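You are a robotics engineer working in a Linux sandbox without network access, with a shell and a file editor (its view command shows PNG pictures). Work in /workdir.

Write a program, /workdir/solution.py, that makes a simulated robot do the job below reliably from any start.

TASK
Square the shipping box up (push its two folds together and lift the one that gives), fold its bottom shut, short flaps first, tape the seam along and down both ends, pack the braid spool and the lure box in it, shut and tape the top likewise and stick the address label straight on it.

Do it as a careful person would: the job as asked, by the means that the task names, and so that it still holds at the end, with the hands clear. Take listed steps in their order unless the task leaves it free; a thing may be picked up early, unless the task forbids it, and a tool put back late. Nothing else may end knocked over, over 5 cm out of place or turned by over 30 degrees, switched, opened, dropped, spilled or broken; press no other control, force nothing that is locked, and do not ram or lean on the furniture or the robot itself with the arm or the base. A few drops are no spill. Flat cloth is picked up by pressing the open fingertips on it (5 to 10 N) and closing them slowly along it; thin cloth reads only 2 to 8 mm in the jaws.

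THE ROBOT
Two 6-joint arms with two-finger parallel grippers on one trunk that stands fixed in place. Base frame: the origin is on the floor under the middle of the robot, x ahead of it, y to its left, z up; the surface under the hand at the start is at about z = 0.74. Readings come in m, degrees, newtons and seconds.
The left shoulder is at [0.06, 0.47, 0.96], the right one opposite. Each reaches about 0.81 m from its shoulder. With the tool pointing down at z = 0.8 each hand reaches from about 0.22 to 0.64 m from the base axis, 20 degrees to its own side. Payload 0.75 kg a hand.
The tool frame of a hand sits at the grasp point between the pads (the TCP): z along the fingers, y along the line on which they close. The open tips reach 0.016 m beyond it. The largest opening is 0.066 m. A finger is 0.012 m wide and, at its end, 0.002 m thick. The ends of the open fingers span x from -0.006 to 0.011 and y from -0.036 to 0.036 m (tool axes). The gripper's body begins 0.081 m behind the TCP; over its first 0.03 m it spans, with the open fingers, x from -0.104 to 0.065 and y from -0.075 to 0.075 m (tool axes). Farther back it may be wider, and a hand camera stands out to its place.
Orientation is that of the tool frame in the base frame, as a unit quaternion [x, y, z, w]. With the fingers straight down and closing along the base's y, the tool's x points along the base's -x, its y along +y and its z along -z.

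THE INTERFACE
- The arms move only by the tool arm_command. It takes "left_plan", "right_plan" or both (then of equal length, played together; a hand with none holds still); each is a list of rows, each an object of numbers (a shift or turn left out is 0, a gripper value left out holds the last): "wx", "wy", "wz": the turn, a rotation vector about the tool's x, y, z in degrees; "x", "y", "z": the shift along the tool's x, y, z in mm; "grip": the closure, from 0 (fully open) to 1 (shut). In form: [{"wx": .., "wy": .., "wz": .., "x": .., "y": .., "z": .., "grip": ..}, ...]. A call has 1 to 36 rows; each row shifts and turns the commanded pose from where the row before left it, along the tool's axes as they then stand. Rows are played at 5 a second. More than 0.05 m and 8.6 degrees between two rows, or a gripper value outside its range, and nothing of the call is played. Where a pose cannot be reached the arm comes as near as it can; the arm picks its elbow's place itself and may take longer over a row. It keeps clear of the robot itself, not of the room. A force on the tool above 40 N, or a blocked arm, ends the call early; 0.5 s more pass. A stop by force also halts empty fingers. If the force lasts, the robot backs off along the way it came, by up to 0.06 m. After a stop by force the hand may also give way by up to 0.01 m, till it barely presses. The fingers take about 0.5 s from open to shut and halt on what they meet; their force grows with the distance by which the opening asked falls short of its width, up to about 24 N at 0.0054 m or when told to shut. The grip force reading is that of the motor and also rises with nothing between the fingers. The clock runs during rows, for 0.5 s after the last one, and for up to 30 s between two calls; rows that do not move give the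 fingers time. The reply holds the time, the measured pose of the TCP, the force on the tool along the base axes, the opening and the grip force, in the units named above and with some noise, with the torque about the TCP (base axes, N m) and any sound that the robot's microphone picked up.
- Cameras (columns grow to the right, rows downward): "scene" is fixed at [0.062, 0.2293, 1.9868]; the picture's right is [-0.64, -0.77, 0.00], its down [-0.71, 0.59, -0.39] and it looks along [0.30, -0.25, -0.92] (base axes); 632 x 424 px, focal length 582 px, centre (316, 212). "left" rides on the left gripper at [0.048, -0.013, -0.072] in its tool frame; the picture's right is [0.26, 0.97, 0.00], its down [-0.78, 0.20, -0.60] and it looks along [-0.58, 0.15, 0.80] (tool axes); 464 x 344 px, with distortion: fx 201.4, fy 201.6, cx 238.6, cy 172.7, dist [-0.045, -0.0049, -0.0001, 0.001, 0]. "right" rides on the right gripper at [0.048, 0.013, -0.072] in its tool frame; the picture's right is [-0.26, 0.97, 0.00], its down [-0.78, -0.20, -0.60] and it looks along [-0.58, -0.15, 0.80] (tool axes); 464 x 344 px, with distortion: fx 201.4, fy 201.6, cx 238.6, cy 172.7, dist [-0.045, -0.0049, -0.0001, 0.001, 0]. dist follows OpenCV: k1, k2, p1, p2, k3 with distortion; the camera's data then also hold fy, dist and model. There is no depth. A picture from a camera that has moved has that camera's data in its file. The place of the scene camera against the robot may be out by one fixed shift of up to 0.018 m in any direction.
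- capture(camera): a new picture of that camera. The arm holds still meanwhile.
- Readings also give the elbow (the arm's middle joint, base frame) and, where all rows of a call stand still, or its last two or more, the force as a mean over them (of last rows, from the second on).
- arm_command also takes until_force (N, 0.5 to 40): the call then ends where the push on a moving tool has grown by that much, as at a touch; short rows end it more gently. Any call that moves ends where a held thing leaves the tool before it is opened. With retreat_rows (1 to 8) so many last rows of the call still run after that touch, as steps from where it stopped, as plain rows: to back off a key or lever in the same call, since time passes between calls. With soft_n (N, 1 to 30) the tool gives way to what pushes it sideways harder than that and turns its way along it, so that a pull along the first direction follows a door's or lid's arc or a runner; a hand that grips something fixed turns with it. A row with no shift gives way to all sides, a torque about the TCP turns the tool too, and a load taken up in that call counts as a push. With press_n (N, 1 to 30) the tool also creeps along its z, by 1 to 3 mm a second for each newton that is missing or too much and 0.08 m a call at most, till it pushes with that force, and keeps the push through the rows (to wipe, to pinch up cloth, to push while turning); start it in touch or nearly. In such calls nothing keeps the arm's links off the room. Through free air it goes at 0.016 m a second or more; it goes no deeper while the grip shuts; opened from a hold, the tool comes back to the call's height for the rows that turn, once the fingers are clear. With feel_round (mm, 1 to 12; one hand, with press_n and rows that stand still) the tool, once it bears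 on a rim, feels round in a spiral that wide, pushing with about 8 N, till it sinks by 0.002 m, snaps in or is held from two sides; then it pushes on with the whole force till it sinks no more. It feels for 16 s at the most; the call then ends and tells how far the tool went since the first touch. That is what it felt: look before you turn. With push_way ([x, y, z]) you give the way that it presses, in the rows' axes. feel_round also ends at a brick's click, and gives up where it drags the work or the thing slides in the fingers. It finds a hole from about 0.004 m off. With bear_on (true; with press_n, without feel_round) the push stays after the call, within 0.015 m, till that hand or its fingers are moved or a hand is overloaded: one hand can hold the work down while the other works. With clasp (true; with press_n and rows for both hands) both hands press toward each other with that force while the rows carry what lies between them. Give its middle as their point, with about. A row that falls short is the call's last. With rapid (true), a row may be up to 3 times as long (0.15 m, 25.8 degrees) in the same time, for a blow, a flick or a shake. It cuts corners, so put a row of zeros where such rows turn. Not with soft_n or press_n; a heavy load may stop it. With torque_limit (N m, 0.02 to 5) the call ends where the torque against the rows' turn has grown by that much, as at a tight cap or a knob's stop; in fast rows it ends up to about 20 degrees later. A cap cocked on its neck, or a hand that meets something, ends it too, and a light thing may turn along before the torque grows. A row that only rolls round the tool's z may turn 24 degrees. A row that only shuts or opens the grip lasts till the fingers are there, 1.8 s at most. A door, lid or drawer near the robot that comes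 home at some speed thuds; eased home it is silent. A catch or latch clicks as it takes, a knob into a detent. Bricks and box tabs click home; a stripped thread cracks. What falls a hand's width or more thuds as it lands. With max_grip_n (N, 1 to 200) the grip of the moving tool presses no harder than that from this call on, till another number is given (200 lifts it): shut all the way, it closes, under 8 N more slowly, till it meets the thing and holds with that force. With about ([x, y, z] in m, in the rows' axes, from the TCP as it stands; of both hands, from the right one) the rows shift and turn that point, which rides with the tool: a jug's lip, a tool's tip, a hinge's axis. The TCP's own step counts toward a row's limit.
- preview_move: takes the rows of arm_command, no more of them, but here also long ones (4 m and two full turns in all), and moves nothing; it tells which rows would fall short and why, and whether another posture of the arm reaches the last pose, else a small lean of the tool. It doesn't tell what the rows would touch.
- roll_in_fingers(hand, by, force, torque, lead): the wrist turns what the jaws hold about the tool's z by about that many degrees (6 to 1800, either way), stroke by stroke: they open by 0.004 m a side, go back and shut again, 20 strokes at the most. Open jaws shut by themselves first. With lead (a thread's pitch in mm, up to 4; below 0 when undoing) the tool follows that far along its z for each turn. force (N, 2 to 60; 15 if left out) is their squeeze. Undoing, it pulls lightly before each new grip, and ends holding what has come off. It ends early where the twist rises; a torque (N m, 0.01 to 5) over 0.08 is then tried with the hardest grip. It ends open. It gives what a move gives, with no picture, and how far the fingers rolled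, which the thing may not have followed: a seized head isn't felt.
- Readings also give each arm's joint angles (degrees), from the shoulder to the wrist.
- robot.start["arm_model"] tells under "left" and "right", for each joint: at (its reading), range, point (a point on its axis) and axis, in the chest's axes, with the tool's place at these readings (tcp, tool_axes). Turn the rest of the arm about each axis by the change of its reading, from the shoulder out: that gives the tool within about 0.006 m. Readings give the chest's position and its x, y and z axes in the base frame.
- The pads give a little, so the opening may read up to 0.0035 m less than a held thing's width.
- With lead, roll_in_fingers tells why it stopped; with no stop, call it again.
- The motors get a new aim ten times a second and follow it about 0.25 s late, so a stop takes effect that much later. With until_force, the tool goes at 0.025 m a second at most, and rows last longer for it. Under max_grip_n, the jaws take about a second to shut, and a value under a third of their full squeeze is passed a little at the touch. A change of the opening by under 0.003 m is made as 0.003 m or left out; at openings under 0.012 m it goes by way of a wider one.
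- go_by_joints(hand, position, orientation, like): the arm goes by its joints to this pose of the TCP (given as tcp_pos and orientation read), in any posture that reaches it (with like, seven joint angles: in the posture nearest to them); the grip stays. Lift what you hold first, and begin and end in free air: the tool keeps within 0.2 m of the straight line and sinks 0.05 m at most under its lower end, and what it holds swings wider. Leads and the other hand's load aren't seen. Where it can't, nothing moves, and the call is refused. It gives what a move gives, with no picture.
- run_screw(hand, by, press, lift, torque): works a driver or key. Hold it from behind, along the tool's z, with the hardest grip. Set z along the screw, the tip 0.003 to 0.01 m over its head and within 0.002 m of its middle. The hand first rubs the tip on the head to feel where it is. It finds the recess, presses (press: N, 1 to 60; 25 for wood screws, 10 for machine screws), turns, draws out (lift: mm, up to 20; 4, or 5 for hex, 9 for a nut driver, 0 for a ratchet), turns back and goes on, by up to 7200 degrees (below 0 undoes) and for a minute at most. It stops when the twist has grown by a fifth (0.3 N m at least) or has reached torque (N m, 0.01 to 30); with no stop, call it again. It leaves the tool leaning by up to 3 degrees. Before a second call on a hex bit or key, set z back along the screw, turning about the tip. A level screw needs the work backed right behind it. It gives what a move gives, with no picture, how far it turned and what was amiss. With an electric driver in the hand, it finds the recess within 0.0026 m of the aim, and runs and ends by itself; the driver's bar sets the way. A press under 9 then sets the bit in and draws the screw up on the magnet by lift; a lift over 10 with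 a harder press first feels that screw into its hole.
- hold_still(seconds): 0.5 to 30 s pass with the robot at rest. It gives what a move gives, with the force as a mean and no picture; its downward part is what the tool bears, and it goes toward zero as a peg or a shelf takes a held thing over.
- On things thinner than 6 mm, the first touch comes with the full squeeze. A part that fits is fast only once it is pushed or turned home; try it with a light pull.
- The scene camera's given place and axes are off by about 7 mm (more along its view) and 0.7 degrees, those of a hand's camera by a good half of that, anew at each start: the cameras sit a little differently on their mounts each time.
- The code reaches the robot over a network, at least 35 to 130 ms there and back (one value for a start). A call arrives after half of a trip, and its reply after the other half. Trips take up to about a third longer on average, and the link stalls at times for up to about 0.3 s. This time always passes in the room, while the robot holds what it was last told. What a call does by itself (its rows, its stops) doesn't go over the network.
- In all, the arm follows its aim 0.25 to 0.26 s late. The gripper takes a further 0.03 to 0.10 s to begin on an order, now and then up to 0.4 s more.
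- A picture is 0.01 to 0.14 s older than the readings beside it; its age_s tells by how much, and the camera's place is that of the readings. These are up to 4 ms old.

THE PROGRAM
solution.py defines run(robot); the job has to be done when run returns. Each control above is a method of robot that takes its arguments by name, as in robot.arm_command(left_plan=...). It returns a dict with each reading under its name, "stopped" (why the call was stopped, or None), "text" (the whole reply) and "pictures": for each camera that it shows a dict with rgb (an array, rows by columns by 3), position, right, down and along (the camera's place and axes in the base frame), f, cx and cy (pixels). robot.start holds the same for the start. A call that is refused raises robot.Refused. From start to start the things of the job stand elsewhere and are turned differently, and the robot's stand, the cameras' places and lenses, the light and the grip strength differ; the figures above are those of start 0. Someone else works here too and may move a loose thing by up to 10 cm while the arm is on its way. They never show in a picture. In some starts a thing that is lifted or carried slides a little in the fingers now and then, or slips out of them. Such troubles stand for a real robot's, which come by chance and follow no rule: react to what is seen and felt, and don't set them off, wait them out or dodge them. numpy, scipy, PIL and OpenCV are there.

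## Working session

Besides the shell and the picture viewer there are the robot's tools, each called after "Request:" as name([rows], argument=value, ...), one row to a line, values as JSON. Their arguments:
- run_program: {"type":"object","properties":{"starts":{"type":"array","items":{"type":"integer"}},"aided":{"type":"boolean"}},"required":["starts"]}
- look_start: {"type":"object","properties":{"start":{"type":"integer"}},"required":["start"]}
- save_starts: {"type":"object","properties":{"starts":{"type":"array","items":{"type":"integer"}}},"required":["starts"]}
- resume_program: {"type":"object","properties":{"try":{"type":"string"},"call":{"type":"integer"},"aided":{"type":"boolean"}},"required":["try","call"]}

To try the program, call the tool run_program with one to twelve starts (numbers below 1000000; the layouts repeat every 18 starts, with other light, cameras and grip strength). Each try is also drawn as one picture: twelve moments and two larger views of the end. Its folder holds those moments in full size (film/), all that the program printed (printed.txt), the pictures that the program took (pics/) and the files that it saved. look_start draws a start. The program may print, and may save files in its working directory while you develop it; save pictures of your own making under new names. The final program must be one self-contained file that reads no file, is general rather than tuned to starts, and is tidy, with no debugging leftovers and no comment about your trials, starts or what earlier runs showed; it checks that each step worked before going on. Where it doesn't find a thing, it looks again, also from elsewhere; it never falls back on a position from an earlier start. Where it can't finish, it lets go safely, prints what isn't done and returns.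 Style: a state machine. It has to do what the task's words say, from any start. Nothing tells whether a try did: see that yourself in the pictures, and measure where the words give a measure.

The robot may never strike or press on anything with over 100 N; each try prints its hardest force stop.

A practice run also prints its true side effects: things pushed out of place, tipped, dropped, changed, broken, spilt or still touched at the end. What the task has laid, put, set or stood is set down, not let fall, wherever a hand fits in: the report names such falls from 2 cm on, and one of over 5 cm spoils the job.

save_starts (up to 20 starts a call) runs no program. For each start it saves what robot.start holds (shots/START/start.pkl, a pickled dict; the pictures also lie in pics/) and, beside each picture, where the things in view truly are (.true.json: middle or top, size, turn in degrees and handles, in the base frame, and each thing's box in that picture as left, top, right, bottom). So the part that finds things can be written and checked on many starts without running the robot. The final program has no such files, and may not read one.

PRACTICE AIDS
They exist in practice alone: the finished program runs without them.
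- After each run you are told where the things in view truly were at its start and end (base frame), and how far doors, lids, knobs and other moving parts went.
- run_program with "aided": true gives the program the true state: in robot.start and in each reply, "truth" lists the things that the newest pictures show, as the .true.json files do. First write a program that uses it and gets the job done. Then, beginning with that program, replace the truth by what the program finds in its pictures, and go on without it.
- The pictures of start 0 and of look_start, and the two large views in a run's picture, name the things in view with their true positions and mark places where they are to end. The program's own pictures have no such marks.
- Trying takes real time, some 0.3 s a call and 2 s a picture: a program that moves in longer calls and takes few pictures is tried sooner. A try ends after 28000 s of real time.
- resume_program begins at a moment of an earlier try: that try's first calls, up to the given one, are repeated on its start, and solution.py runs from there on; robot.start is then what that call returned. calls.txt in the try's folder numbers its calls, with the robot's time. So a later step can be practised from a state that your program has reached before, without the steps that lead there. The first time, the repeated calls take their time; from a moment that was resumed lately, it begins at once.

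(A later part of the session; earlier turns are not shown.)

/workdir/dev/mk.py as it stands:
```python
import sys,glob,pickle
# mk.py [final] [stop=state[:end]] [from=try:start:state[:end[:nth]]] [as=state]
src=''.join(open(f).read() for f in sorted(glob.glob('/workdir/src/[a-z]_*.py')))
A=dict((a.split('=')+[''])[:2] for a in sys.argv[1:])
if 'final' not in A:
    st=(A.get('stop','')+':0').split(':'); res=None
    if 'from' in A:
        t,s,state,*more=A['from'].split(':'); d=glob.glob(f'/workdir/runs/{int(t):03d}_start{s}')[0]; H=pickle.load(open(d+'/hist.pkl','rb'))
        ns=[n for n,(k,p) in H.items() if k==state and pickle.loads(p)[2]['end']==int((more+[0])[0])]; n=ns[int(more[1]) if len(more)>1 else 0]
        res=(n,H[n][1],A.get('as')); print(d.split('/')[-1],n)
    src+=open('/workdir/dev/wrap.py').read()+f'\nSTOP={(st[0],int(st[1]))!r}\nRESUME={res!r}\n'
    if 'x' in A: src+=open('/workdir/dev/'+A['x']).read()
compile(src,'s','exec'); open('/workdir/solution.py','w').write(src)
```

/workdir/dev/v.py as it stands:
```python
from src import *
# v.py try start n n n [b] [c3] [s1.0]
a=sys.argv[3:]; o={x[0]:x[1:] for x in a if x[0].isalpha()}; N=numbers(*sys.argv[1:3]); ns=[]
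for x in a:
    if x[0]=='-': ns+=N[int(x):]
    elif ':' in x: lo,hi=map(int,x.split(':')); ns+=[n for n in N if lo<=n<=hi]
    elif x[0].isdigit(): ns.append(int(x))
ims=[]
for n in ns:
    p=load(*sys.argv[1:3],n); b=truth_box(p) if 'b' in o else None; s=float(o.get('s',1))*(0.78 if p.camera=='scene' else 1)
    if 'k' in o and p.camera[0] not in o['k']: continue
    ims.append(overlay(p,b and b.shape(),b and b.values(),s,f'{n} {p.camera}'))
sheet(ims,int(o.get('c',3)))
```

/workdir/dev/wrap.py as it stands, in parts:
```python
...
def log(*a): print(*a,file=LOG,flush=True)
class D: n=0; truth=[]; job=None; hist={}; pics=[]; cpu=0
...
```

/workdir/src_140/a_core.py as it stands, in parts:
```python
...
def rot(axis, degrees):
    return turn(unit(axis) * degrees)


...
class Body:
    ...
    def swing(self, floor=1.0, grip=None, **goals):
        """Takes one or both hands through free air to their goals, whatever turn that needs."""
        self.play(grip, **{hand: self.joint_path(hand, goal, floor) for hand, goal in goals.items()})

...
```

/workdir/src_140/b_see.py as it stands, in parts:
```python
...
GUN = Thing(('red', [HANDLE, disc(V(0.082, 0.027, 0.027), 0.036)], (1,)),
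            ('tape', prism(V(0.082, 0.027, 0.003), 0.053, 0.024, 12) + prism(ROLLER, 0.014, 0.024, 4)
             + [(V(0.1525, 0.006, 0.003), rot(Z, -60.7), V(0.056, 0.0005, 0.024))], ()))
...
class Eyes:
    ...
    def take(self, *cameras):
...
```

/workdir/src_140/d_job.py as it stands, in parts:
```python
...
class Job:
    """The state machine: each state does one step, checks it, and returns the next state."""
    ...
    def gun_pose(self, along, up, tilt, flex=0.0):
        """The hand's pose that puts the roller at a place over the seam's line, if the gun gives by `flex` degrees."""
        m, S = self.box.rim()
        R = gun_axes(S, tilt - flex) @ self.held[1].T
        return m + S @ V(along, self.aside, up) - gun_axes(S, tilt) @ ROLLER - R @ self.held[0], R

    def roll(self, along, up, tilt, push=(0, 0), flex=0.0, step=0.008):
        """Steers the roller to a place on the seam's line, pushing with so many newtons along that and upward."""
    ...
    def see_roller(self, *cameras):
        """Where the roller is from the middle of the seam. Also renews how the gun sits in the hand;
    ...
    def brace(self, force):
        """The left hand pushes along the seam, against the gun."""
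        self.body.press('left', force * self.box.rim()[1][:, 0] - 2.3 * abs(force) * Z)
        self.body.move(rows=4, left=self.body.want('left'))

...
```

View /tmp/a.png

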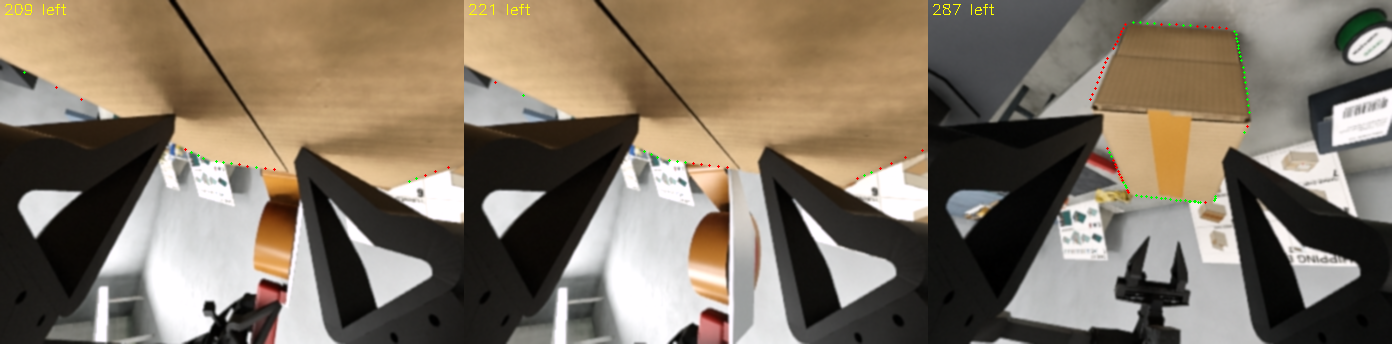

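```bash
cd /workdir; show() { awk -v lo=$3 -v hi=$4 '/^#/{n=substr($1,2)+0} n>=lo&&n<=hi' runs/$1_start$2/log.txt | grep -v ' cap \|  fit \|roller' | sed -E 's/ t[0-9]+ \|r [-0-9]+ [-0-9]+ [-0-9]+//; s/ up .*//; s/ +!! None//; s/ F [-0-9]* [-0-9]* [-0-9]*//; s/GUN //' | sed -E ':a;N;$!ba;s/\n \[.heard: ([a-z, ]*).\]/ <\1>/g' | cut -c1-130; }; show 140 232 241 268; n=$(grep -m1 '== return_gun' runs/140_start235/log.txt | awk '{print $7}'); show 140 235 $((n-17)) $n
```

```text
#241 e 2 0 -2 w22.1 g18 16 2 -6 psi 46 de 3 Q -107 -13 15 tilt 45 off -2 <rip, rip>
#242 e 2 0 0 w22.1 g18 15 2 -5 psi 46 de 3 Q -120 -8 14 tilt 56 off -1
#243 e -1 0 -7 w21.9 g18 17 2 -5 psi 46 de -2 Q -148 -17 -15 tilt 57 off -2
#244 e 8 -3 -5 w21.9 g18 17 2 -5 psi 46 de -2 Q -137 -17 -24 tilt 64 off -3
#245 t516 |l 403 -40 947 e 0 -3 16 w65.9 g0
#246 e 7 -3 -3 w22.1 g18 16 2 -5 psi 47 de -3 Q -137 -18 -23 tilt 66 off -4
#248 e 6 -3 -4 w22.4 g19 17 2 -5 psi 46 de -4 Q -138 -16 -27 tilt 65 off -3
#250 e 6 -4 -7 w23.0 g20 17 2 -5 psi 46 de -6 Q -138 -17 -33 tilt 64 off -3
#252 e 9 -4 -7 w23.5 g20 17 2 -6 psi 48 de -7 Q -139 -23 -37 tilt 62 off -6
#254 e 9 -4 -8 w23.4 g20 17 3 -7 psi 49 de -8 Q -139 -25 -38 tilt 62 off -6
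#256 e 9 -4 -8 w23.8 g20 17 3 -6 psi 50 de -8 Q -138 -27 -39 tilt 62 off -7
#258 e 10 -6 -1 w24.1 g20 17 3 -6 psi 51 de -9 Q -140 -31 -46 tilt 60 off -8
#260 e 11 -6 -1 w24.2 g20 17 4 -7 psi 51 de -9 Q -141 -32 -57 tilt 60 off -9
#262 e 12 -6 0 w24.4 g20 17 4 -7 psi 52 de -10 Q -142 -35 -68 tilt 60 off -10
#264 e 12 -6 -1 w24.5 g21 17 4 -7 psi 52 de -10 Q -142 -36 -75 tilt 59 off -10
#266 e 0 0 -10 w24.5 g20 17 4 -7 psi 53 de -10 Q -203 -37 -73 tilt 49 off -9 || 386 -114 876 yaw -35 <snap>
#267 e 1 3 -8 w23.2 g19 18 4 -5 psi 50 de -7 Q -215 -24 -16 tilt 29 off -7
#268 e 1 4 -6 w22.7 g20 20 3 -3 psi 44 de -5 Q -239 -6 61 tilt 10 off -1
== return_gun end 0 at call 268 cpu 39
#245 e 0 -3 -2 w21.8 g33 10 -1 7 psi 39 de -2 Q -136 8 -19 tilt 66 off -2 <rip>
#247 e 1 -3 2 w21.8 g32 9 -1 6 psi 39 de -2 Q -136 8 -26 tilt 66 off -2
#249 e 0 -3 -1 w22.1 g33 9 -1 7 psi 38 de -3 Q -136 9 -30 tilt 66 off -2
#251 e 1 -3 -2 w22.3 g33 9 -1 6 psi 39 de -4 Q -137 8 -34 tilt 64 off -2
#253 e 2 -4 2 w22.3 g33 9 -1 7 psi 39 de -4 Q -136 7 -42 tilt 64 off -3 <rip>
#255 e 2 -4 3 w22.5 g33 9 -1 6 psi 39 de -5 Q -137 8 -52 tilt 64 off -3
#257 e 2 -5 4 w22.5 g33 9 -1 6 psi 39 de -5 Q -137 6 -57 tilt 64 off -3
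#259 e 0 -2 -4 w22.5 g33 10 -2 7 psi 38 de -4 Q -182 13 -54 tilt 54 off -2
#260 e -1 2 -6 w22.5 g33 9 -3 6 psi 38 de -5 Q -209 18 -11 tilt 30 off -0
#261 e -2 2 2 w22.1 g33 8 -3 7 psi 38 de -4 Q -234 17 73 tilt 11 off 0 <snap>
== return_gun end 0 at call 261 cpu 25
```

```bash
cd /workdir/dev; python3 v.py 140 232 208 234 247 b c3
```

```text
(no output)
```

View /tmp/a.png

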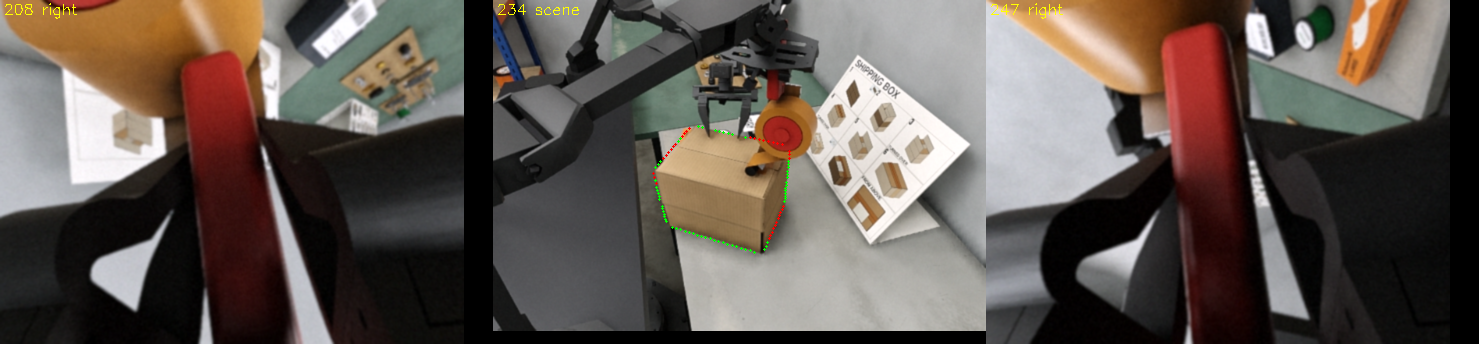

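```bash
cd /workdir; cat > dev/x_yaw.py <<'E'

_ga=gun_axes; D.yaw=D.roll=0
def gun_axes(S,tilt): return rot(Z,D.yaw)@rot(S[:,0],D.roll)@_ga(S,tilt)
def start_tape(self):
    self.aside = 0.0
    self.body.swing(0.9, right=self.gun_pose(0.16, 0.035, 0))
    self.see_roller('left')
    self.roll(0.165, -0.015, -10, step=0.015)
    self.see_roller('left')
    self.brace(3)
    for D.yaw in (4,-4,8,-8,0):
        log('YAW',D.yaw)
        self.roll(0.155, -0.05, -15, step=0.015)
        for up,tilt in ((-0.048,-14),(-0.042,-12),(-0.022,-7)): self.roll(0.136, up, tilt, (-3.3, 0), 6.5)
        self.eyes.take('scene')
        self.roll(0.16, -0.03, -10, step=0.015)
Job.start_tape=start_tape
E
python3 dev/mk.py from=140:232:start_tape:0 x=x_yaw.py; cat > dev/X <<'E'
#!/bin/bash
awk -v lo=$3 -v hi=$4 '/^#/{n=substr($1,2)+0} n>=lo&&n<=hi' /workdir/runs/$1_start$2/log.txt | grep -v ' cap \|  fit \|roller' | sed -E 's/ t[0-9]+ \|r [-0-9]+ [-0-9]+ [-0-9]+//; s/ \|\|.*//; s/ +!! None//; s/ F [-0-9]* [-0-9]* [-0-9]*//; s/GUN //' | sed -E ':a;N;$!ba;s/\n \[.heard: ([a-z, ]*).\]/ <\1>/g' | cut -c1-130
E
chmod +x dev/X
```

```text
140_start232 202
```

Request:
resume_program(try="140_start232", call=202, aided=true)

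```text
start 232: the program ran to its end; ended at 503 s after 38 calls; force stops 0; side effects: order carton back bottom is still touched; order carton front bottom is still touched; order gun is still touched; picture: runs/141_start232/film.png
truly, at the start (base frame, m): shipping box middle [0.463, -0.073, 0.742], turned -73.0 degrees; braid spool middle [0.438, 0.17, 0.76], turned 127.0 degrees; shipping box inside top [0.42, -0.086, 0.828], turned -73.0 degrees; lure box middle [0.329, 0.174, 0.757], turned -110.0 degrees; address label middle [0.553, 0.155, 0.815], turned -93.0 degrees; label feeder middle [0.579, 0.153, 0.777], turned -93.0 degrees; shipping box left wall middle [0.453, -0.04, 0.749], turned to 2.0 degrees (shut 90.0, open 0.0); shipping box left bottom flap middle [0.367, -0.066, 0.749], turned to 0.0 degrees (shut 90.0, open 0.0); shipping box front bottom flap middle [0.373, -0.101, 0.742], turned to 0.0 degrees (shut 90.0, open 0.0); shipping box left top flap middle [0.539, -0.014, 0.749], turned to 0.0 degrees (shut 90.0, open 0.0); shipping box back bottom flap middle [0.423, -0.263, 0.752], turned to 0.0 degrees (shut 90.0, open 0.0); shipping box front top flap middle [0.553, -0.046, 0.742], turned to 0.0 degrees (shut 90.0, open 0.0); shipping box right bottom flap middle [0.437, -0.296, 0.745], turned to -0.0 degrees (shut 90.0, open 0.0); shipping box back wall middle [0.513, -0.236, 0.752], turned to 178.0 degrees (shut 90.0, open 0.0); shipping box back top flap middle [0.602, -0.208, 0.752], turned to 0.0 degrees (shut 90.0, open 0.0); black crank grip middle [0.48, 0.535, 0.766], turned -90.0 degrees
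truly, at the end (base frame, m): shipping box middle [0.44, -0.04, 0.876], turned 145.0 degrees; braid spool middle [0.438, 0.17, 0.76], turned 127.0 degrees; shipping box inside top [0.39, -0.111, 0.921], turned 145.0 degrees; lure box middle [0.329, 0.174, 0.757], turned -110.0 degrees; address label middle [0.553, 0.155, 0.815], turned -93.0 degrees; shipping box front bottom flap middle [0.415, -0.075, 0.927], turned to 90.3 degrees (shut 90.0, open 0.0); shipping box back bottom flap middle [0.359, -0.143, 0.927], turned to 90.3 degrees (shut 90.0, open 0.0); shipping box left bottom flap middle [0.452, -0.154, 0.923], turned to 90.0 degrees (shut 90.0, open 0.0); shipping box right bottom flap middle [0.322, -0.065, 0.923], turned to 90.0 degrees (shut 90.0, open 0.0); red tape gun middle [0.576, -0.268, 1.021], turned 177.0 degrees; shipping box back wall middle [0.334, -0.178, 0.876], turned to 92.2 degrees (shut 90.0, open 0.0); shipping box left wall middle [0.486, -0.18, 0.876], turned to 87.8 degrees (shut 90.0, open 0.0); shipping box back top flap middle [0.335, -0.177, 0.783], turned to 1.4 degrees (shut 90.0, open 0.0); shipping box left top flap middle [0.487, -0.181, 0.786], turned to -1.2 degrees (shut 90.0, open 0.0); label feeder middle [0.579, 0.153, 0.777], turned -93.0 degrees; leaflet middle [0.774, -0.082, 0.873], turned -89.0 degrees
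truly, parts that move: shipping box left wall turns from 90 (shut) to 0 (open) degrees: 2 at the start, 2 to 135 on the way, 87.8 at the end; shipping box left bottom flap turns from 90 (shut) to 0 (open) degrees: 0 at the start, 0 to 144.5 on the way, 90 at the end; shipping box front bottom flap turns from 90 (shut) to 0 (open) degrees: 0 at the start, -9.8 to 90.3 on the way, 90.3 at the end; shipping box left top flap turns from 90 (shut) to 0 (open) degrees: 0 at the start, -1.2 to 0 on the way, -1.2 at the end; shipping box back bottom flap turns from 90 (shut) to 0 (open) degrees: 0 at the start, -10.9 to 90.3 on the way, 90.3 at the end; shipping box front top flap turns from 90 (shut) to 0 (open) degrees: 0 at the start, 0 to 7.9 on the way, 4.4 at the end; shipping box right bottom flap turns from 90 (shut) to 0 (open) degrees: -0 at the start, -0 to 143.4 on the way, 90 at the end; shipping box back wall turns from 90 (shut) to 0 (open) degrees: 178 at the start, 45 to 178 on the way, 92.2 at the end
Not done: tape the bottom, pack the box, fold the top shut, tape the top, stick the label on
```

```bash
cd /workdir; dev/X 141 232 210 240
```

```text
#210 t470 |l 396 -112 947 e 4 -5 18 w65.9 g0
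YAW 4
#211 e 0 -1 0 w21.9 g20 11 0 -4 psi 40 de 0 Q 158 -15 -47 tilt -14 off -1
#212 e -2 0 -7 w23.8 g21 12 0 -2 psi 40 de 7 Q 136 -18 -52 tilt -14 off -3
#213 e -3 1 -11 w24.2 g20 11 0 -3 psi 41 de 8 Q 137 -16 -51 tilt -11 off -3
#214 e -2 3 -8 w24.2 g20 11 0 -3 psi 41 de 9 Q 138 -12 -28 tilt -6 off -3
#216 e 0 -2 2 w21.8 g20 13 0 -2 psi 40 de 1 Q 167 -12 -29 tilt -8 off -1
YAW -4
#217 e 2 -1 -6 w21.8 g20 14 0 -2 psi 41 de -0 Q 157 -15 -56 tilt -15 off 0
#218 e -2 5 -6 w24.2 g20 14 -1 -1 psi 41 de 8 Q 136 -18 -56 tilt -13 off -1
#219 e -2 4 -8 w24.1 g20 14 -1 -1 psi 41 de 9 Q 137 -18 -52 tilt -11 off -1
#220 e -2 5 -7 w24.1 g20 14 -1 -1 psi 40 de 9 Q 137 -15 -31 tilt -6 off -1
#222 e 1 -2 1 w21.9 g20 16 0 0 psi 42 de 1 Q 168 -22 -33 tilt -8 off -1
YAW 8
#223 e 0 -2 2 w21.9 g20 16 0 0 psi 41 de 1 Q 161 -21 -52 tilt -13 off -3
#224 e -4 5 -7 w24.1 g20 16 -2 1 psi 43 de 8 Q 137 -24 -59 tilt -12 off -5
#225 e -3 7 -8 w24.1 g20 17 -2 0 psi 43 de 8 Q 136 -21 -53 tilt -11 off -6
#226 e -3 8 -8 w24.1 g20 17 -2 1 psi 43 de 9 Q 136 -19 -33 tilt -5 off -5
#228 e 2 -3 0 w22.1 g20 19 -1 1 psi 42 de 2 Q 175 -20 -38 tilt -7 off -3
YAW -8
#229 e 3 -2 -6 w22.0 g20 19 -2 1 psi 42 de 2 Q 163 -24 -63 tilt -13 off -0
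#230 e -1 5 -6 w23.8 g20 20 -2 1 psi 41 de 8 Q 138 -20 -62 tilt -12 off -0
#231 e -2 5 -8 w23.8 g20 19 -2 1 psi 42 de 8 Q 136 -24 -57 tilt -11 off -1
#232 e -2 6 -6 w23.8 g19 20 -2 2 psi 42 de 8 Q 135 -23 -34 tilt -6 off -2
#234 e 1 -2 2 w22.6 g20 20 -2 2 psi 42 de 4 Q 178 -29 -40 tilt -5 off -1
YAW 0
#235 e -1 0 3 w22.4 g20 21 -2 2 psi 42 de 4 Q 171 -26 -60 tilt -10 off -2
#236 e -3 6 -3 w23.8 g20 21 -2 2 psi 41 de 8 Q 137 -23 -61 tilt -12 off -2
#237 e -3 4 -7 w23.8 g20 21 -3 2 psi 42 de 8 Q 137 -25 -57 tilt -11 off -3
#238 e -3 4 -9 w23.8 g21 21 -3 2 psi 42 de 9 Q 138 -23 -38 tilt -6 off -3
#240 e 2 -5 2 w22.7 g20 22 -2 3 psi 41 de 6 Q 186 -24 -43 tilt -4 off -1
```

```bash
cd /workdir && ls && wc -l src/*.py && diff -rq src src_140; cat dev/mk.py | head -80
```

```text
dev
pics
runs
shots
solution.py
solution_final_126.py
src
src_111
src_115
src_120
src_125
src_137
src_140
src_hook
src_pre_wrap
start0
   444 src/a_core.py
   502 src/b_see.py
   259 src/c_poses.py
  1055 src/d_job.py
  2260 total
import sys,glob,pickle
# mk.py [final] [stop=state[:end]] [from=try:start:state[:end[:nth]]] [as=state]
src=''.join(open(f).read() for f in sorted(glob.glob('/workdir/src/[a-z]_*.py')))
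A=dict((a.split('=')+[''])[:2] for a in sys.argv[1:])
if 'final' not in A:
    st=(A.get('stop','')+':0').split(':'); res=None
    if 'from' in A:
        t,s,state,*more=A['from'].split(':'); d=glob.glob(f'/workdir/runs/{int(t):03d}_start{s}')[0]; H=pickle.load(open(d+'/hist.pkl','rb'))
        ns=[n for n,(k,p) in H.items() if k==state and pickle.loads(p)[2]['end']==int((more+[0])[0])]; n=ns[int(more[1]) if len(more)>1 else 0]
        res=(n,H[n][1],A.get('as')); print(d.split('/')[-1],n)
    src+=open('/workdir/dev/wrap.py').read()+f'\nSTOP={(st[0],int(st[1]))!r}\nRESUME={res!r}\n'
    if 'x' in A: src+=open('/workdir/dev/'+A['x']).read()
compile(src,'s','exec'); open('/workdir/solution.py','w').write(src)
```

```bash
cd /workdir && cat src/a_core.py
```

```text
"""Squares a flat shipping box, tapes its bottom, packs it, tapes its top and labels it.

The program first calibrates both arms and all cameras on the flat box. From then on it works in
one true frame, finds things by fitting their outlines in the pictures, and runs a state machine
in which every state checks its result before it names the next one.
"""
import contextlib
import copy
import itertools
import math
from collections import namedtuple

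import cv2
import numpy as np
from scipy.spatial.transform import Rotation

# ---------------------------------------------------------------------------------- geometry

X, Y, Z = np.eye(3)
TABLE = 0.74
HANDS = ('left', 'right')


class Trouble(Exception):
    """A step cannot be carried out."""


def V(*values):
    return np.array(values, float)


def unit(v):
    return np.asarray(v, float) / np.linalg.norm(v)


def sind(degrees):
    return math.sin(math.radians(degrees))


def cosd(degrees):
    return math.cos(math.radians(degrees))


def heading(v):
    return math.degrees(math.atan2(v[1], v[0]))


def wrap(degrees, period=360):
    return (degrees + period / 2) % period - period / 2


def turn(vector):
    """The rotation matrix of a rotation vector in degrees."""
    return cv2.Rodrigues(np.radians(np.asarray(vector, float)))[0]


def rot(axis, degrees):
    return turn(unit(axis) * degrees)


def turn_of(R):
    return np.degrees(Rotation.from_matrix(R).as_rotvec())


def frame_y(z, y):
    """Axes with the given z, and y as near to the given one as that allows."""
    z = unit(z)
    y = unit(y - z * (y @ z))
    return np.column_stack([np.cross(y, z), y, z])


def frame_x(z, x):
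    """Axes with the given z, and x as near to the given one as that allows."""
    z = unit(z)
    x = unit(x - z * (x @ z))
    return np.column_stack([x, np.cross(z, x), z])


DOWN = frame_y(-Z, Y)
TIP = V(0, 0, 0.016)


def lean(toward, degrees, R=DOWN):
    """The tool axes R with the wrist leaning toward a level direction."""
    return rot(np.cross(Z, toward), degrees) @ R


def at(point, R, offset=TIP):
    """The tool pose that puts the fingertips (or another point of the tool) on a point."""
    return point - R @ offset, R


def shifted(pose, by):
    return pose[0] + by, pose[1]


def backed(pose, by):
    return shifted(pose, -by * pose[1][:, 2])


def blend(a, b, part):
    return a[0] + (b[0] - a[0]) * part, a[1] @ turn(turn_of(a[1].T @ b[1]) * part)


def steps_between(a, b, shift, angle):
    return max(1, math.ceil(np.linalg.norm(b[0] - a[0]) / shift),
               math.ceil(np.linalg.norm(turn_of(a[1].T @ b[1])) / angle))


def line(a, b, n):
    return [blend(a, b, k / n) for k in range(1, n + 1)]


def chain(start, poses, shift=0.03, angle=6.0):
    path = []
    for pose in poses:
        path += line(start, pose, steps_between(start, pose, shift, angle))
        start = pose
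    return path


# -------------------------------------------------------------------------------- kinematics

SHOULDER = {'left': V(0.06, 0.47, 0.96), 'right': V(0.06, -0.47, 0.96)}
READING_SIGN = {'left': V(-1, 1, 1, -1, 1, -1), 'right': np.ones(6)}
UPPER_ARM, FOREARM, HAND, ELBOW_KINK, REACH = 0.3059, 0.300, 0.1998, 11.31, 0.598
LOW, HIGH = V(-175, -104, 2, -175, -105, -175), V(175, 70, 178, 175, 126, 175)


def fk(hand, q):
    """The TCP, the tool's axes, the elbow and the wrist at the joint angles q."""
    waist = turn(Z * q[0])
    elbow = SHOULDER[hand] + waist @ turn(Y * (q[1] + ELBOW_KINK)) @ Z * UPPER_ARM
    fore = waist @ turn(Y * (q[1] + q[2]))
    wrist = elbow + fore @ Z * FOREARM
    R = fore @ turn(Z * q[3]) @ turn(Y * q[4]) @ turn(Z * q[5])
    return wrist + R @ Z * HAND, R, elbow, wrist


def stretch(hand, pose):
    return np.linalg.norm(pose[0] - HAND * pose[1][:, 2] - SHOULDER[hand])


def within_reach(hand, pose):
    """The pose, drawn level toward the shoulder till the arm reaches it."""
    inward = unit((SHOULDER[hand] - pose[0] + HAND * pose[1][:, 2]) * V(1, 1, 0))
    ways = [shifted(pose, by * inward) for by in np.arange(0, 0.15, 0.002)]
    return next((way for way in ways if stretch(hand, way) < REACH), ways[-1])


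def ik(hand, pose, near=None):
    """The joint angles that come nearest to a pose; of the two wrists, the one like `near`."""
    w = pose[0] - HAND * pose[1][:, 2] - SHOULDER[hand]
    d = np.clip(np.linalg.norm(w), 0.06, UPPER_ARM + FOREARM - 0.001)
    bend = 180 - math.degrees(math.acos((UPPER_ARM ** 2 + FOREARM ** 2 - d * d) / (2 * UPPER_ARM * FOREARM)))
    raised = math.degrees(math.atan2(math.hypot(w[0], w[1]), w[2])
                          - math.acos((UPPER_ARM ** 2 + d * d - FOREARM ** 2) / (2 * UPPER_ARM * d)))
    M = (turn(Z * heading(w)) @ turn(Y * (raised + bend))).T @ pose[1]
    roll, pitch = heading(M[:, 2]), math.degrees(math.acos(np.clip(M[2, 2], -1, 1)))
    twist = heading((-M[2, 0], M[2, 1]))
    arm = [heading(w), raised - ELBOW_KINK, bend + ELBOW_KINK]
    both = V(*arm, roll, pitch, twist), V(*arm, wrap(roll + 180), -pitch, wrap(twist + 180))
    return both[0] if near is None else min(both, key=lambda q: np.abs(q - near).sum())


def margin(hand, pose):
    """Roughly how many degrees are left to the nearest limit of the arm at this pose."""
    q = ik(hand, pose)
    return min(np.min(q - LOW), np.min(HIGH - q), (REACH - stretch(hand, pose)) * 300)


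def jacobian(hand, q):
    p, R, elbow, wrist = fk(hand, q)
    waist = turn(Z * q[0])
    fore = waist @ turn(Y * (q[1] + q[2]))
    axes = np.array([Z, waist @ Y, waist @ Y, fore @ Z, fore @ turn(Z * q[3]) @ Y, R @ Z])
    points = np.array([SHOULDER[hand], SHOULDER[hand], elbow, wrist, wrist, wrist])
    return np.vstack([np.cross(axes, p - points).T, axes.T])


def slab(x0, x1, y0, y1, z0, z1):
    """A block as its middle, axes and half sizes."""
    return V(x0 + x1, y0 + y1, z0 + z1) / 2, np.eye(3), V(x1 - x0, y1 - y0, z1 - z0) / 2


def rod(a, b, radius):
    along = unit(b - a)
    return (a + b) / 2, frame_y(along, X if abs(along[0]) < 0.9 else Y), V(radius, radius, np.linalg.norm(b - a) / 2)


def blocks(slabs, p=np.zeros(3), R=np.eye(3)):
    """Blocks given in the frame (p, R), as three arrays in the outer frame."""
    middles, axes, halves = (np.array(column) for column in zip(*slabs))
    return p + middles @ R.T, R @ axes, halves


def joined(*groups):
    return tuple(np.concatenate(column) for column in zip(*groups))


def finger_slabs(opening):
    slabs = [slab(-0.03, 0.03, -0.08, 0.08, -0.11, -0.078)]
    for side, (z0, z1, thick, wide) in itertools.product((1, -1), (
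            (-0.01, 0.019, 0.009, 0.012), (-0.035, -0.01, 0.018, 0.02), (-0.08, -0.035, 0.04, 0.027))):
        slabs.append(slab(-wide, wide, *sorted((side * (opening / 2 - 0.003), side * (opening / 2 + thick))), z0, z1))
    return slabs


BODY_SLABS = [slab(0.03, 0.075, -0.035, 0.035, -0.11, -0.065), slab(-0.115, -0.03, -0.035, 0.035, -0.155, -0.1),
              slab(-0.045, 0.045, -0.045, 0.045, -0.23, -0.11)]
HAND_POINTS = np.array([(x, side * y, z) for side in (1, -1) for x, y, z in (
    (0, 0.036, 0.016), (0, 0.046, -0.012), (0, 0.056, -0.031), (0, 0.066, -0.05), (0, 0.075, -0.09),
    (0.065, 0.025, -0.065), (0.065, 0.025, -0.11), (-0.11, 0.025, -0.105), (-0.11, 0.025, -0.15), (0, 0.04, -0.2))])


def hand_points(pose):
    return pose[0] + HAND_POINTS @ pose[1].T


def clearance(points, solids):
    """How far some points stay from some blocks."""
    middles, axes, halves = solids
    return (np.abs((points - middles[:, None]) @ axes) - halves[:, None]).max(2).min()


# ------------------------------------------------------------------------------------ motion

STIFFNESS = V(43, 265, 227, 78, 37, 10.4)       # N m per radian of each joint
FRICTION_LAG = V(0.3, 0.55, 0.5, 0.3, 0.15, 0.3)  # degrees by which each joint trails its aim
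MOST_LOAD = V(7, 0.5, 0.5, 7, 3, 0)
MOST_STRETCH = 0.602  # from the shoulder to the wrist; any farther, and the elbow may snap through
WRENCH_STEP = V(1, 1, 2, 0.25, 0.25, 0.25)


class Arm:
    """Turns the true poses that are wanted of one arm into the poses to command.

    The command leads the wanted pose by the arm's calibration, its sag, its friction, and the
    give of its soft joints under the force that the hand is to exert.
    """

    def __init__(self, hand):
        self.hand = hand
        self.zero, self.base = np.zeros(6), np.zeros(3)
        self.way, self.bias, self.load, self.load_goal, self.wrench, self.wrench_goal = np.zeros((6, 6))
        self.q = self.want = self.command = None

    def unload(self):
        self.bias, self.load, self.load_goal, self.wrench, self.wrench_goal = np.zeros((5, 6))

    def true_pose(self, q):
        p, R = fk(self.hand, q)[:2]
        return p + self.base, R

    def joints(self, pose, near=None):
        return ik(self.hand, shifted(pose, -self.base), near)

    def sag(self, q):
        p, _, elbow, wrist = fk(self.hand, q)
        out = turn(Z * q[0]) @ X
        upper, fore, tool = (elbow - SHOULDER[self.hand]) @ out, (wrist - elbow) @ out, (p - wrist) @ out
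        return V(0, 0.4 - 3.2 * upper - 3.0 * fore - 1.3 * tool, -0.55, 0, -0.17 - 2.3 * tool, 0)

    def aim(self, pose):
        q = self.joints(pose, self.q)
        self.way = np.clip(self.way + (q - self.q) / 0.3, -1, 1)
        self.load = self.load + np.clip(self.load_goal - self.load, -0.7, 0.7)
        self.wrench = self.wrench + np.clip(self.wrench_goal - self.wrench, -WRENCH_STEP, WRENCH_STEP)
        give = np.degrees(jacobian(self.hand, q).T @ self.wrench / STIFFNESS)
        motor = q - self.zero + give + self.sag(q) + FRICTION_LAG * self.way + self.bias + self.load
        p, R, _, wrist = fk(self.hand, np.clip(motor, LOW + 1.5, HIGH - 1.5))
        out = wrist - SHOULDER[self.hand]
        self.q, self.want, self.command = q, pose, (p - max(np.linalg.norm(out) - MOST_STRETCH, 0) * unit(out), R)
        return self.command


def row(a, b, grip):
    """The row of a plan that leads from one pose to another."""
    values = np.r_[a[1].T @ (b[0] - a[0]) * 1000, turn_of(a[1].T @ b[1]), [] if grip is None else grip]
    return dict(zip(('x', 'y', 'z', 'wx', 'wy', 'wz', 'grip'), values.tolist()))


class Blocked(Trouble):
    """A move was cut short."""


class Body:
    """The two arms, moved along paths of true poses."""

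    def __init__(self, robot):
        self.robot, self.last, self.rips = robot, robot.start, 0
        self.arms = {hand: Arm(hand) for hand in HANDS}
        self.start_afresh(*HANDS)

    def call(self, name, **arguments):
        reply = getattr(self.robot, name)(**arguments)
        if 'left_tcp_pos' in reply:
            self.last = reply
        self.rips += sum(text.count(' rip') for text in reply['text'].split('\n') if text.startswith('heard'))
        return reply

    def read_pose(self, hand):
        return np.array(self.last[hand + '_tcp_pos']), Rotation.from_quat(self.last[hand + '_orientation']).as_matrix()

    def read_joints(self, hand):
        rough = np.delete(self.last[hand + '_joint angles'], 2) * READING_SIGN[hand]
        q = ik(hand, self.read_pose(hand), rough)
        return q if abs(q[4]) > 5 else rough

    def joints(self, hand):
        return self.read_joints(hand) + self.arms[hand].zero

    def pose(self, hand):
        return self.arms[hand].true_pose(self.joints(hand))

    def want(self, hand):
        return self.arms[hand].want

    def lag(self, hand):
        """Where the hand is, from where it is wanted."""
        return self.pose(hand)[0] - self.want(hand)[0]

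    def opening(self, hand):
        return self.last[hand + '_gripper_width']

    def outline(self, seen_by):
        """Blocks round all of the robot that can hide things from a camera."""
        groups = []
        for hand in HANDS:
            _, _, elbow, wrist = fk(hand, self.joints(hand))
            own = hand == seen_by
            groups.append(blocks(finger_slabs(self.opening(hand)) + BODY_SLABS * (not own), *self.pose(hand)))
            groups.append(blocks([rod(SHOULDER[hand], elbow, 0.045), rod(elbow, wrist, 0.04)]))
        return joined(*groups)

    def reset(self, hand, pose=None):
        """Goes through free air to a pose by the joints, which also renews the commanded pose."""
        arm = copy.copy(self.arms[hand])
        pose = pose or self.pose(hand)
        arm.unload()
        arm.q = arm.joints(pose)
        p, R = arm.aim(pose)
        self.call('go_by_joints', hand=hand, position=p.tolist(),
                  orientation=Rotation.from_matrix(R).as_quat().tolist(),
                  like=np.insert(arm.q * READING_SIGN[hand], 2, 0).tolist())
        self.arms[hand] = arm

    def commands(self, paths):
        """The poses to command for these paths, from the present ones on and one row apart."""
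        commands = {hand: [self.arms[hand].command] for hand in paths}
        for i in range(max(map(len, paths.values()))):
            legs = {hand: (self.want(hand), path[min(i, len(path) - 1)]) for hand, path in paths.items()}
            parts = max(steps_between(*leg, 0.034, 6.2) for leg in legs.values())
            for part in range(1, parts + 1):
                aims = {hand: self.arms[hand].aim(blend(*leg, part / parts)) for hand, leg in legs.items()}
                count = max(steps_between(commands[hand][-1], aims[hand], 0.048, 8.4) for hand in paths)
                for hand, poses in commands.items():
                    poses += line(poses[-1], aims[hand], count)
        return commands

    def play(self, grip=None, max_grip_n=None, **paths):
        """Plays a path for one or both hands; `grip` gives hands their closures."""
        commands, extra = self.commands(paths), {'max_grip_n': max_grip_n} if max_grip_n else {}
        plans = {hand + '_plan': [row(*pair, (grip or {}).get(hand)) for pair in zip(poses, poses[1:])]
                 for hand, poses in commands.items()}
        for first in range(0, max(map(len, plans.values())), 36):
            reply = self.call('arm_command', **{name: plan[first:first + 36] for name, plan in plans.items()}, **extra)
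            if reply['stopped'] or 'out of reach' in reply['text']:
                self.start_afresh(*paths)
                for hand in () if reply['stopped'] else paths:
                    with contextlib.suppress(self.robot.Refused):
                        self.reset(hand)
                raise Blocked(reply['stopped'] or 'a pose was out of reach')

    def start_afresh(self, *hands):
        """Takes the poses where the hands are for the wanted and commanded ones."""
        for hand in hands:
            arm = self.arms[hand]
            arm.q, arm.want, arm.command = self.joints(hand), self.pose(hand), self.read_pose(hand)
            arm.unload()

    def move(self, step=0.03, rows=1, grip=None, max_grip_n=None, **goals):
        """Takes one or both hands straight to their goals."""
        for hand in grip or {}:
            goals.setdefault(hand, self.want(hand))
        n = max(rows, *(steps_between(self.want(hand), goal, step, 6.0) for hand, goal in goals.items()))
        self.play(grip, max_grip_n, **{hand: line(self.want(hand), goal, n) for hand, goal in goals.items()})

    def shift(self, step=0.03, **shifts):
        self.move(step, **{hand: shifted(self.want(hand), by) for hand, by in shifts.items()})

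    def grip(self, force=None, **closures):
        self.move(rows=6 if force else 4, grip=closures, max_grip_n=force)

    def joint_path(self, hand, goal, floor):
        """A path that is straight in the joints, raised where the hand would sink below the floor."""
        arm = self.arms[hand]
        q0, q1 = arm.q, arm.joints(goal)
        n = math.ceil(np.linalg.norm(q1 - q0) / 6) + 1
        path = [arm.true_pose(q0 + (q1 - q0) * k / n) for k in range(n + 1)]
        points = np.array([hand_points(pose) for pose in path])
        lowest = points[..., 2].min(1)
        ramps = [lowest[end] + 2 * np.linalg.norm((points - points[end])[..., :2], axis=2).max(1) for end in (0, -1)]
        floors = np.minimum(floor, np.minimum(*ramps))
        return [shifted(pose, Z * lift) for pose, lift in zip(path, np.maximum(floors - lowest, 0))][1:]

    def swing(self, floor=1.0, grip=None, **goals):
        """Takes one or both hands through free air to their goals, whatever turn that needs."""
        self.play(grip, **{hand: self.joint_path(hand, goal, floor) for hand, goal in goals.items()})

    def settle(self, *hands, within=0.0015):
        """Takes out what is left between the wanted and the measured poses, in free air."""
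        for _ in range(2):
            off = [hand for hand in hands if np.linalg.norm(self.lag(hand)) > within]
            for hand in off:
                arm = self.arms[hand]
                error = np.clip(arm.q - self.joints(hand), -1.0, 1.0)
                error *= np.abs(error) > 0.08
                arm.way = np.where(error != 0, np.sign(error), arm.way)
                arm.bias = np.clip(arm.bias + 0.5 * error, -1.0, 1.0)
            if off:
                self.play(**{hand: [self.want(hand)] * 2 for hand in off})

    def track(self, every=3, **paths):
        """Plays paths against a side load, which it learns on the way from the joints' give."""
        for first in range(0, max(map(len, paths.values())), every):
            self.play(**{hand: path[first:first + every] or path[-1:] for hand, path in paths.items()})
            for hand in paths:
                arm = self.arms[hand]
                arm.load_goal = np.clip(arm.load + 0.9 * (arm.q - self.joints(hand)), -MOST_LOAD, MOST_LOAD)

    def exert(self, hand, *forces):
        """From the next move on the hand exerts these forces, each given with its offset from the TCP."""
        self.arms[hand].wrench_goal = sum((np.r_[f, np.cross(offset, f)] for f, offset in forces), np.zeros(6))

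    def press(self, hand, force):
        self.exert(hand, (force, np.zeros(3)))

    def relax(self, *hands):
        for hand in hands:
            self.arms[hand].load_goal, self.arms[hand].wrench_goal = np.zeros((2, 6))

    def wait(self, seconds):
        self.call('hold_still', seconds=seconds)
```

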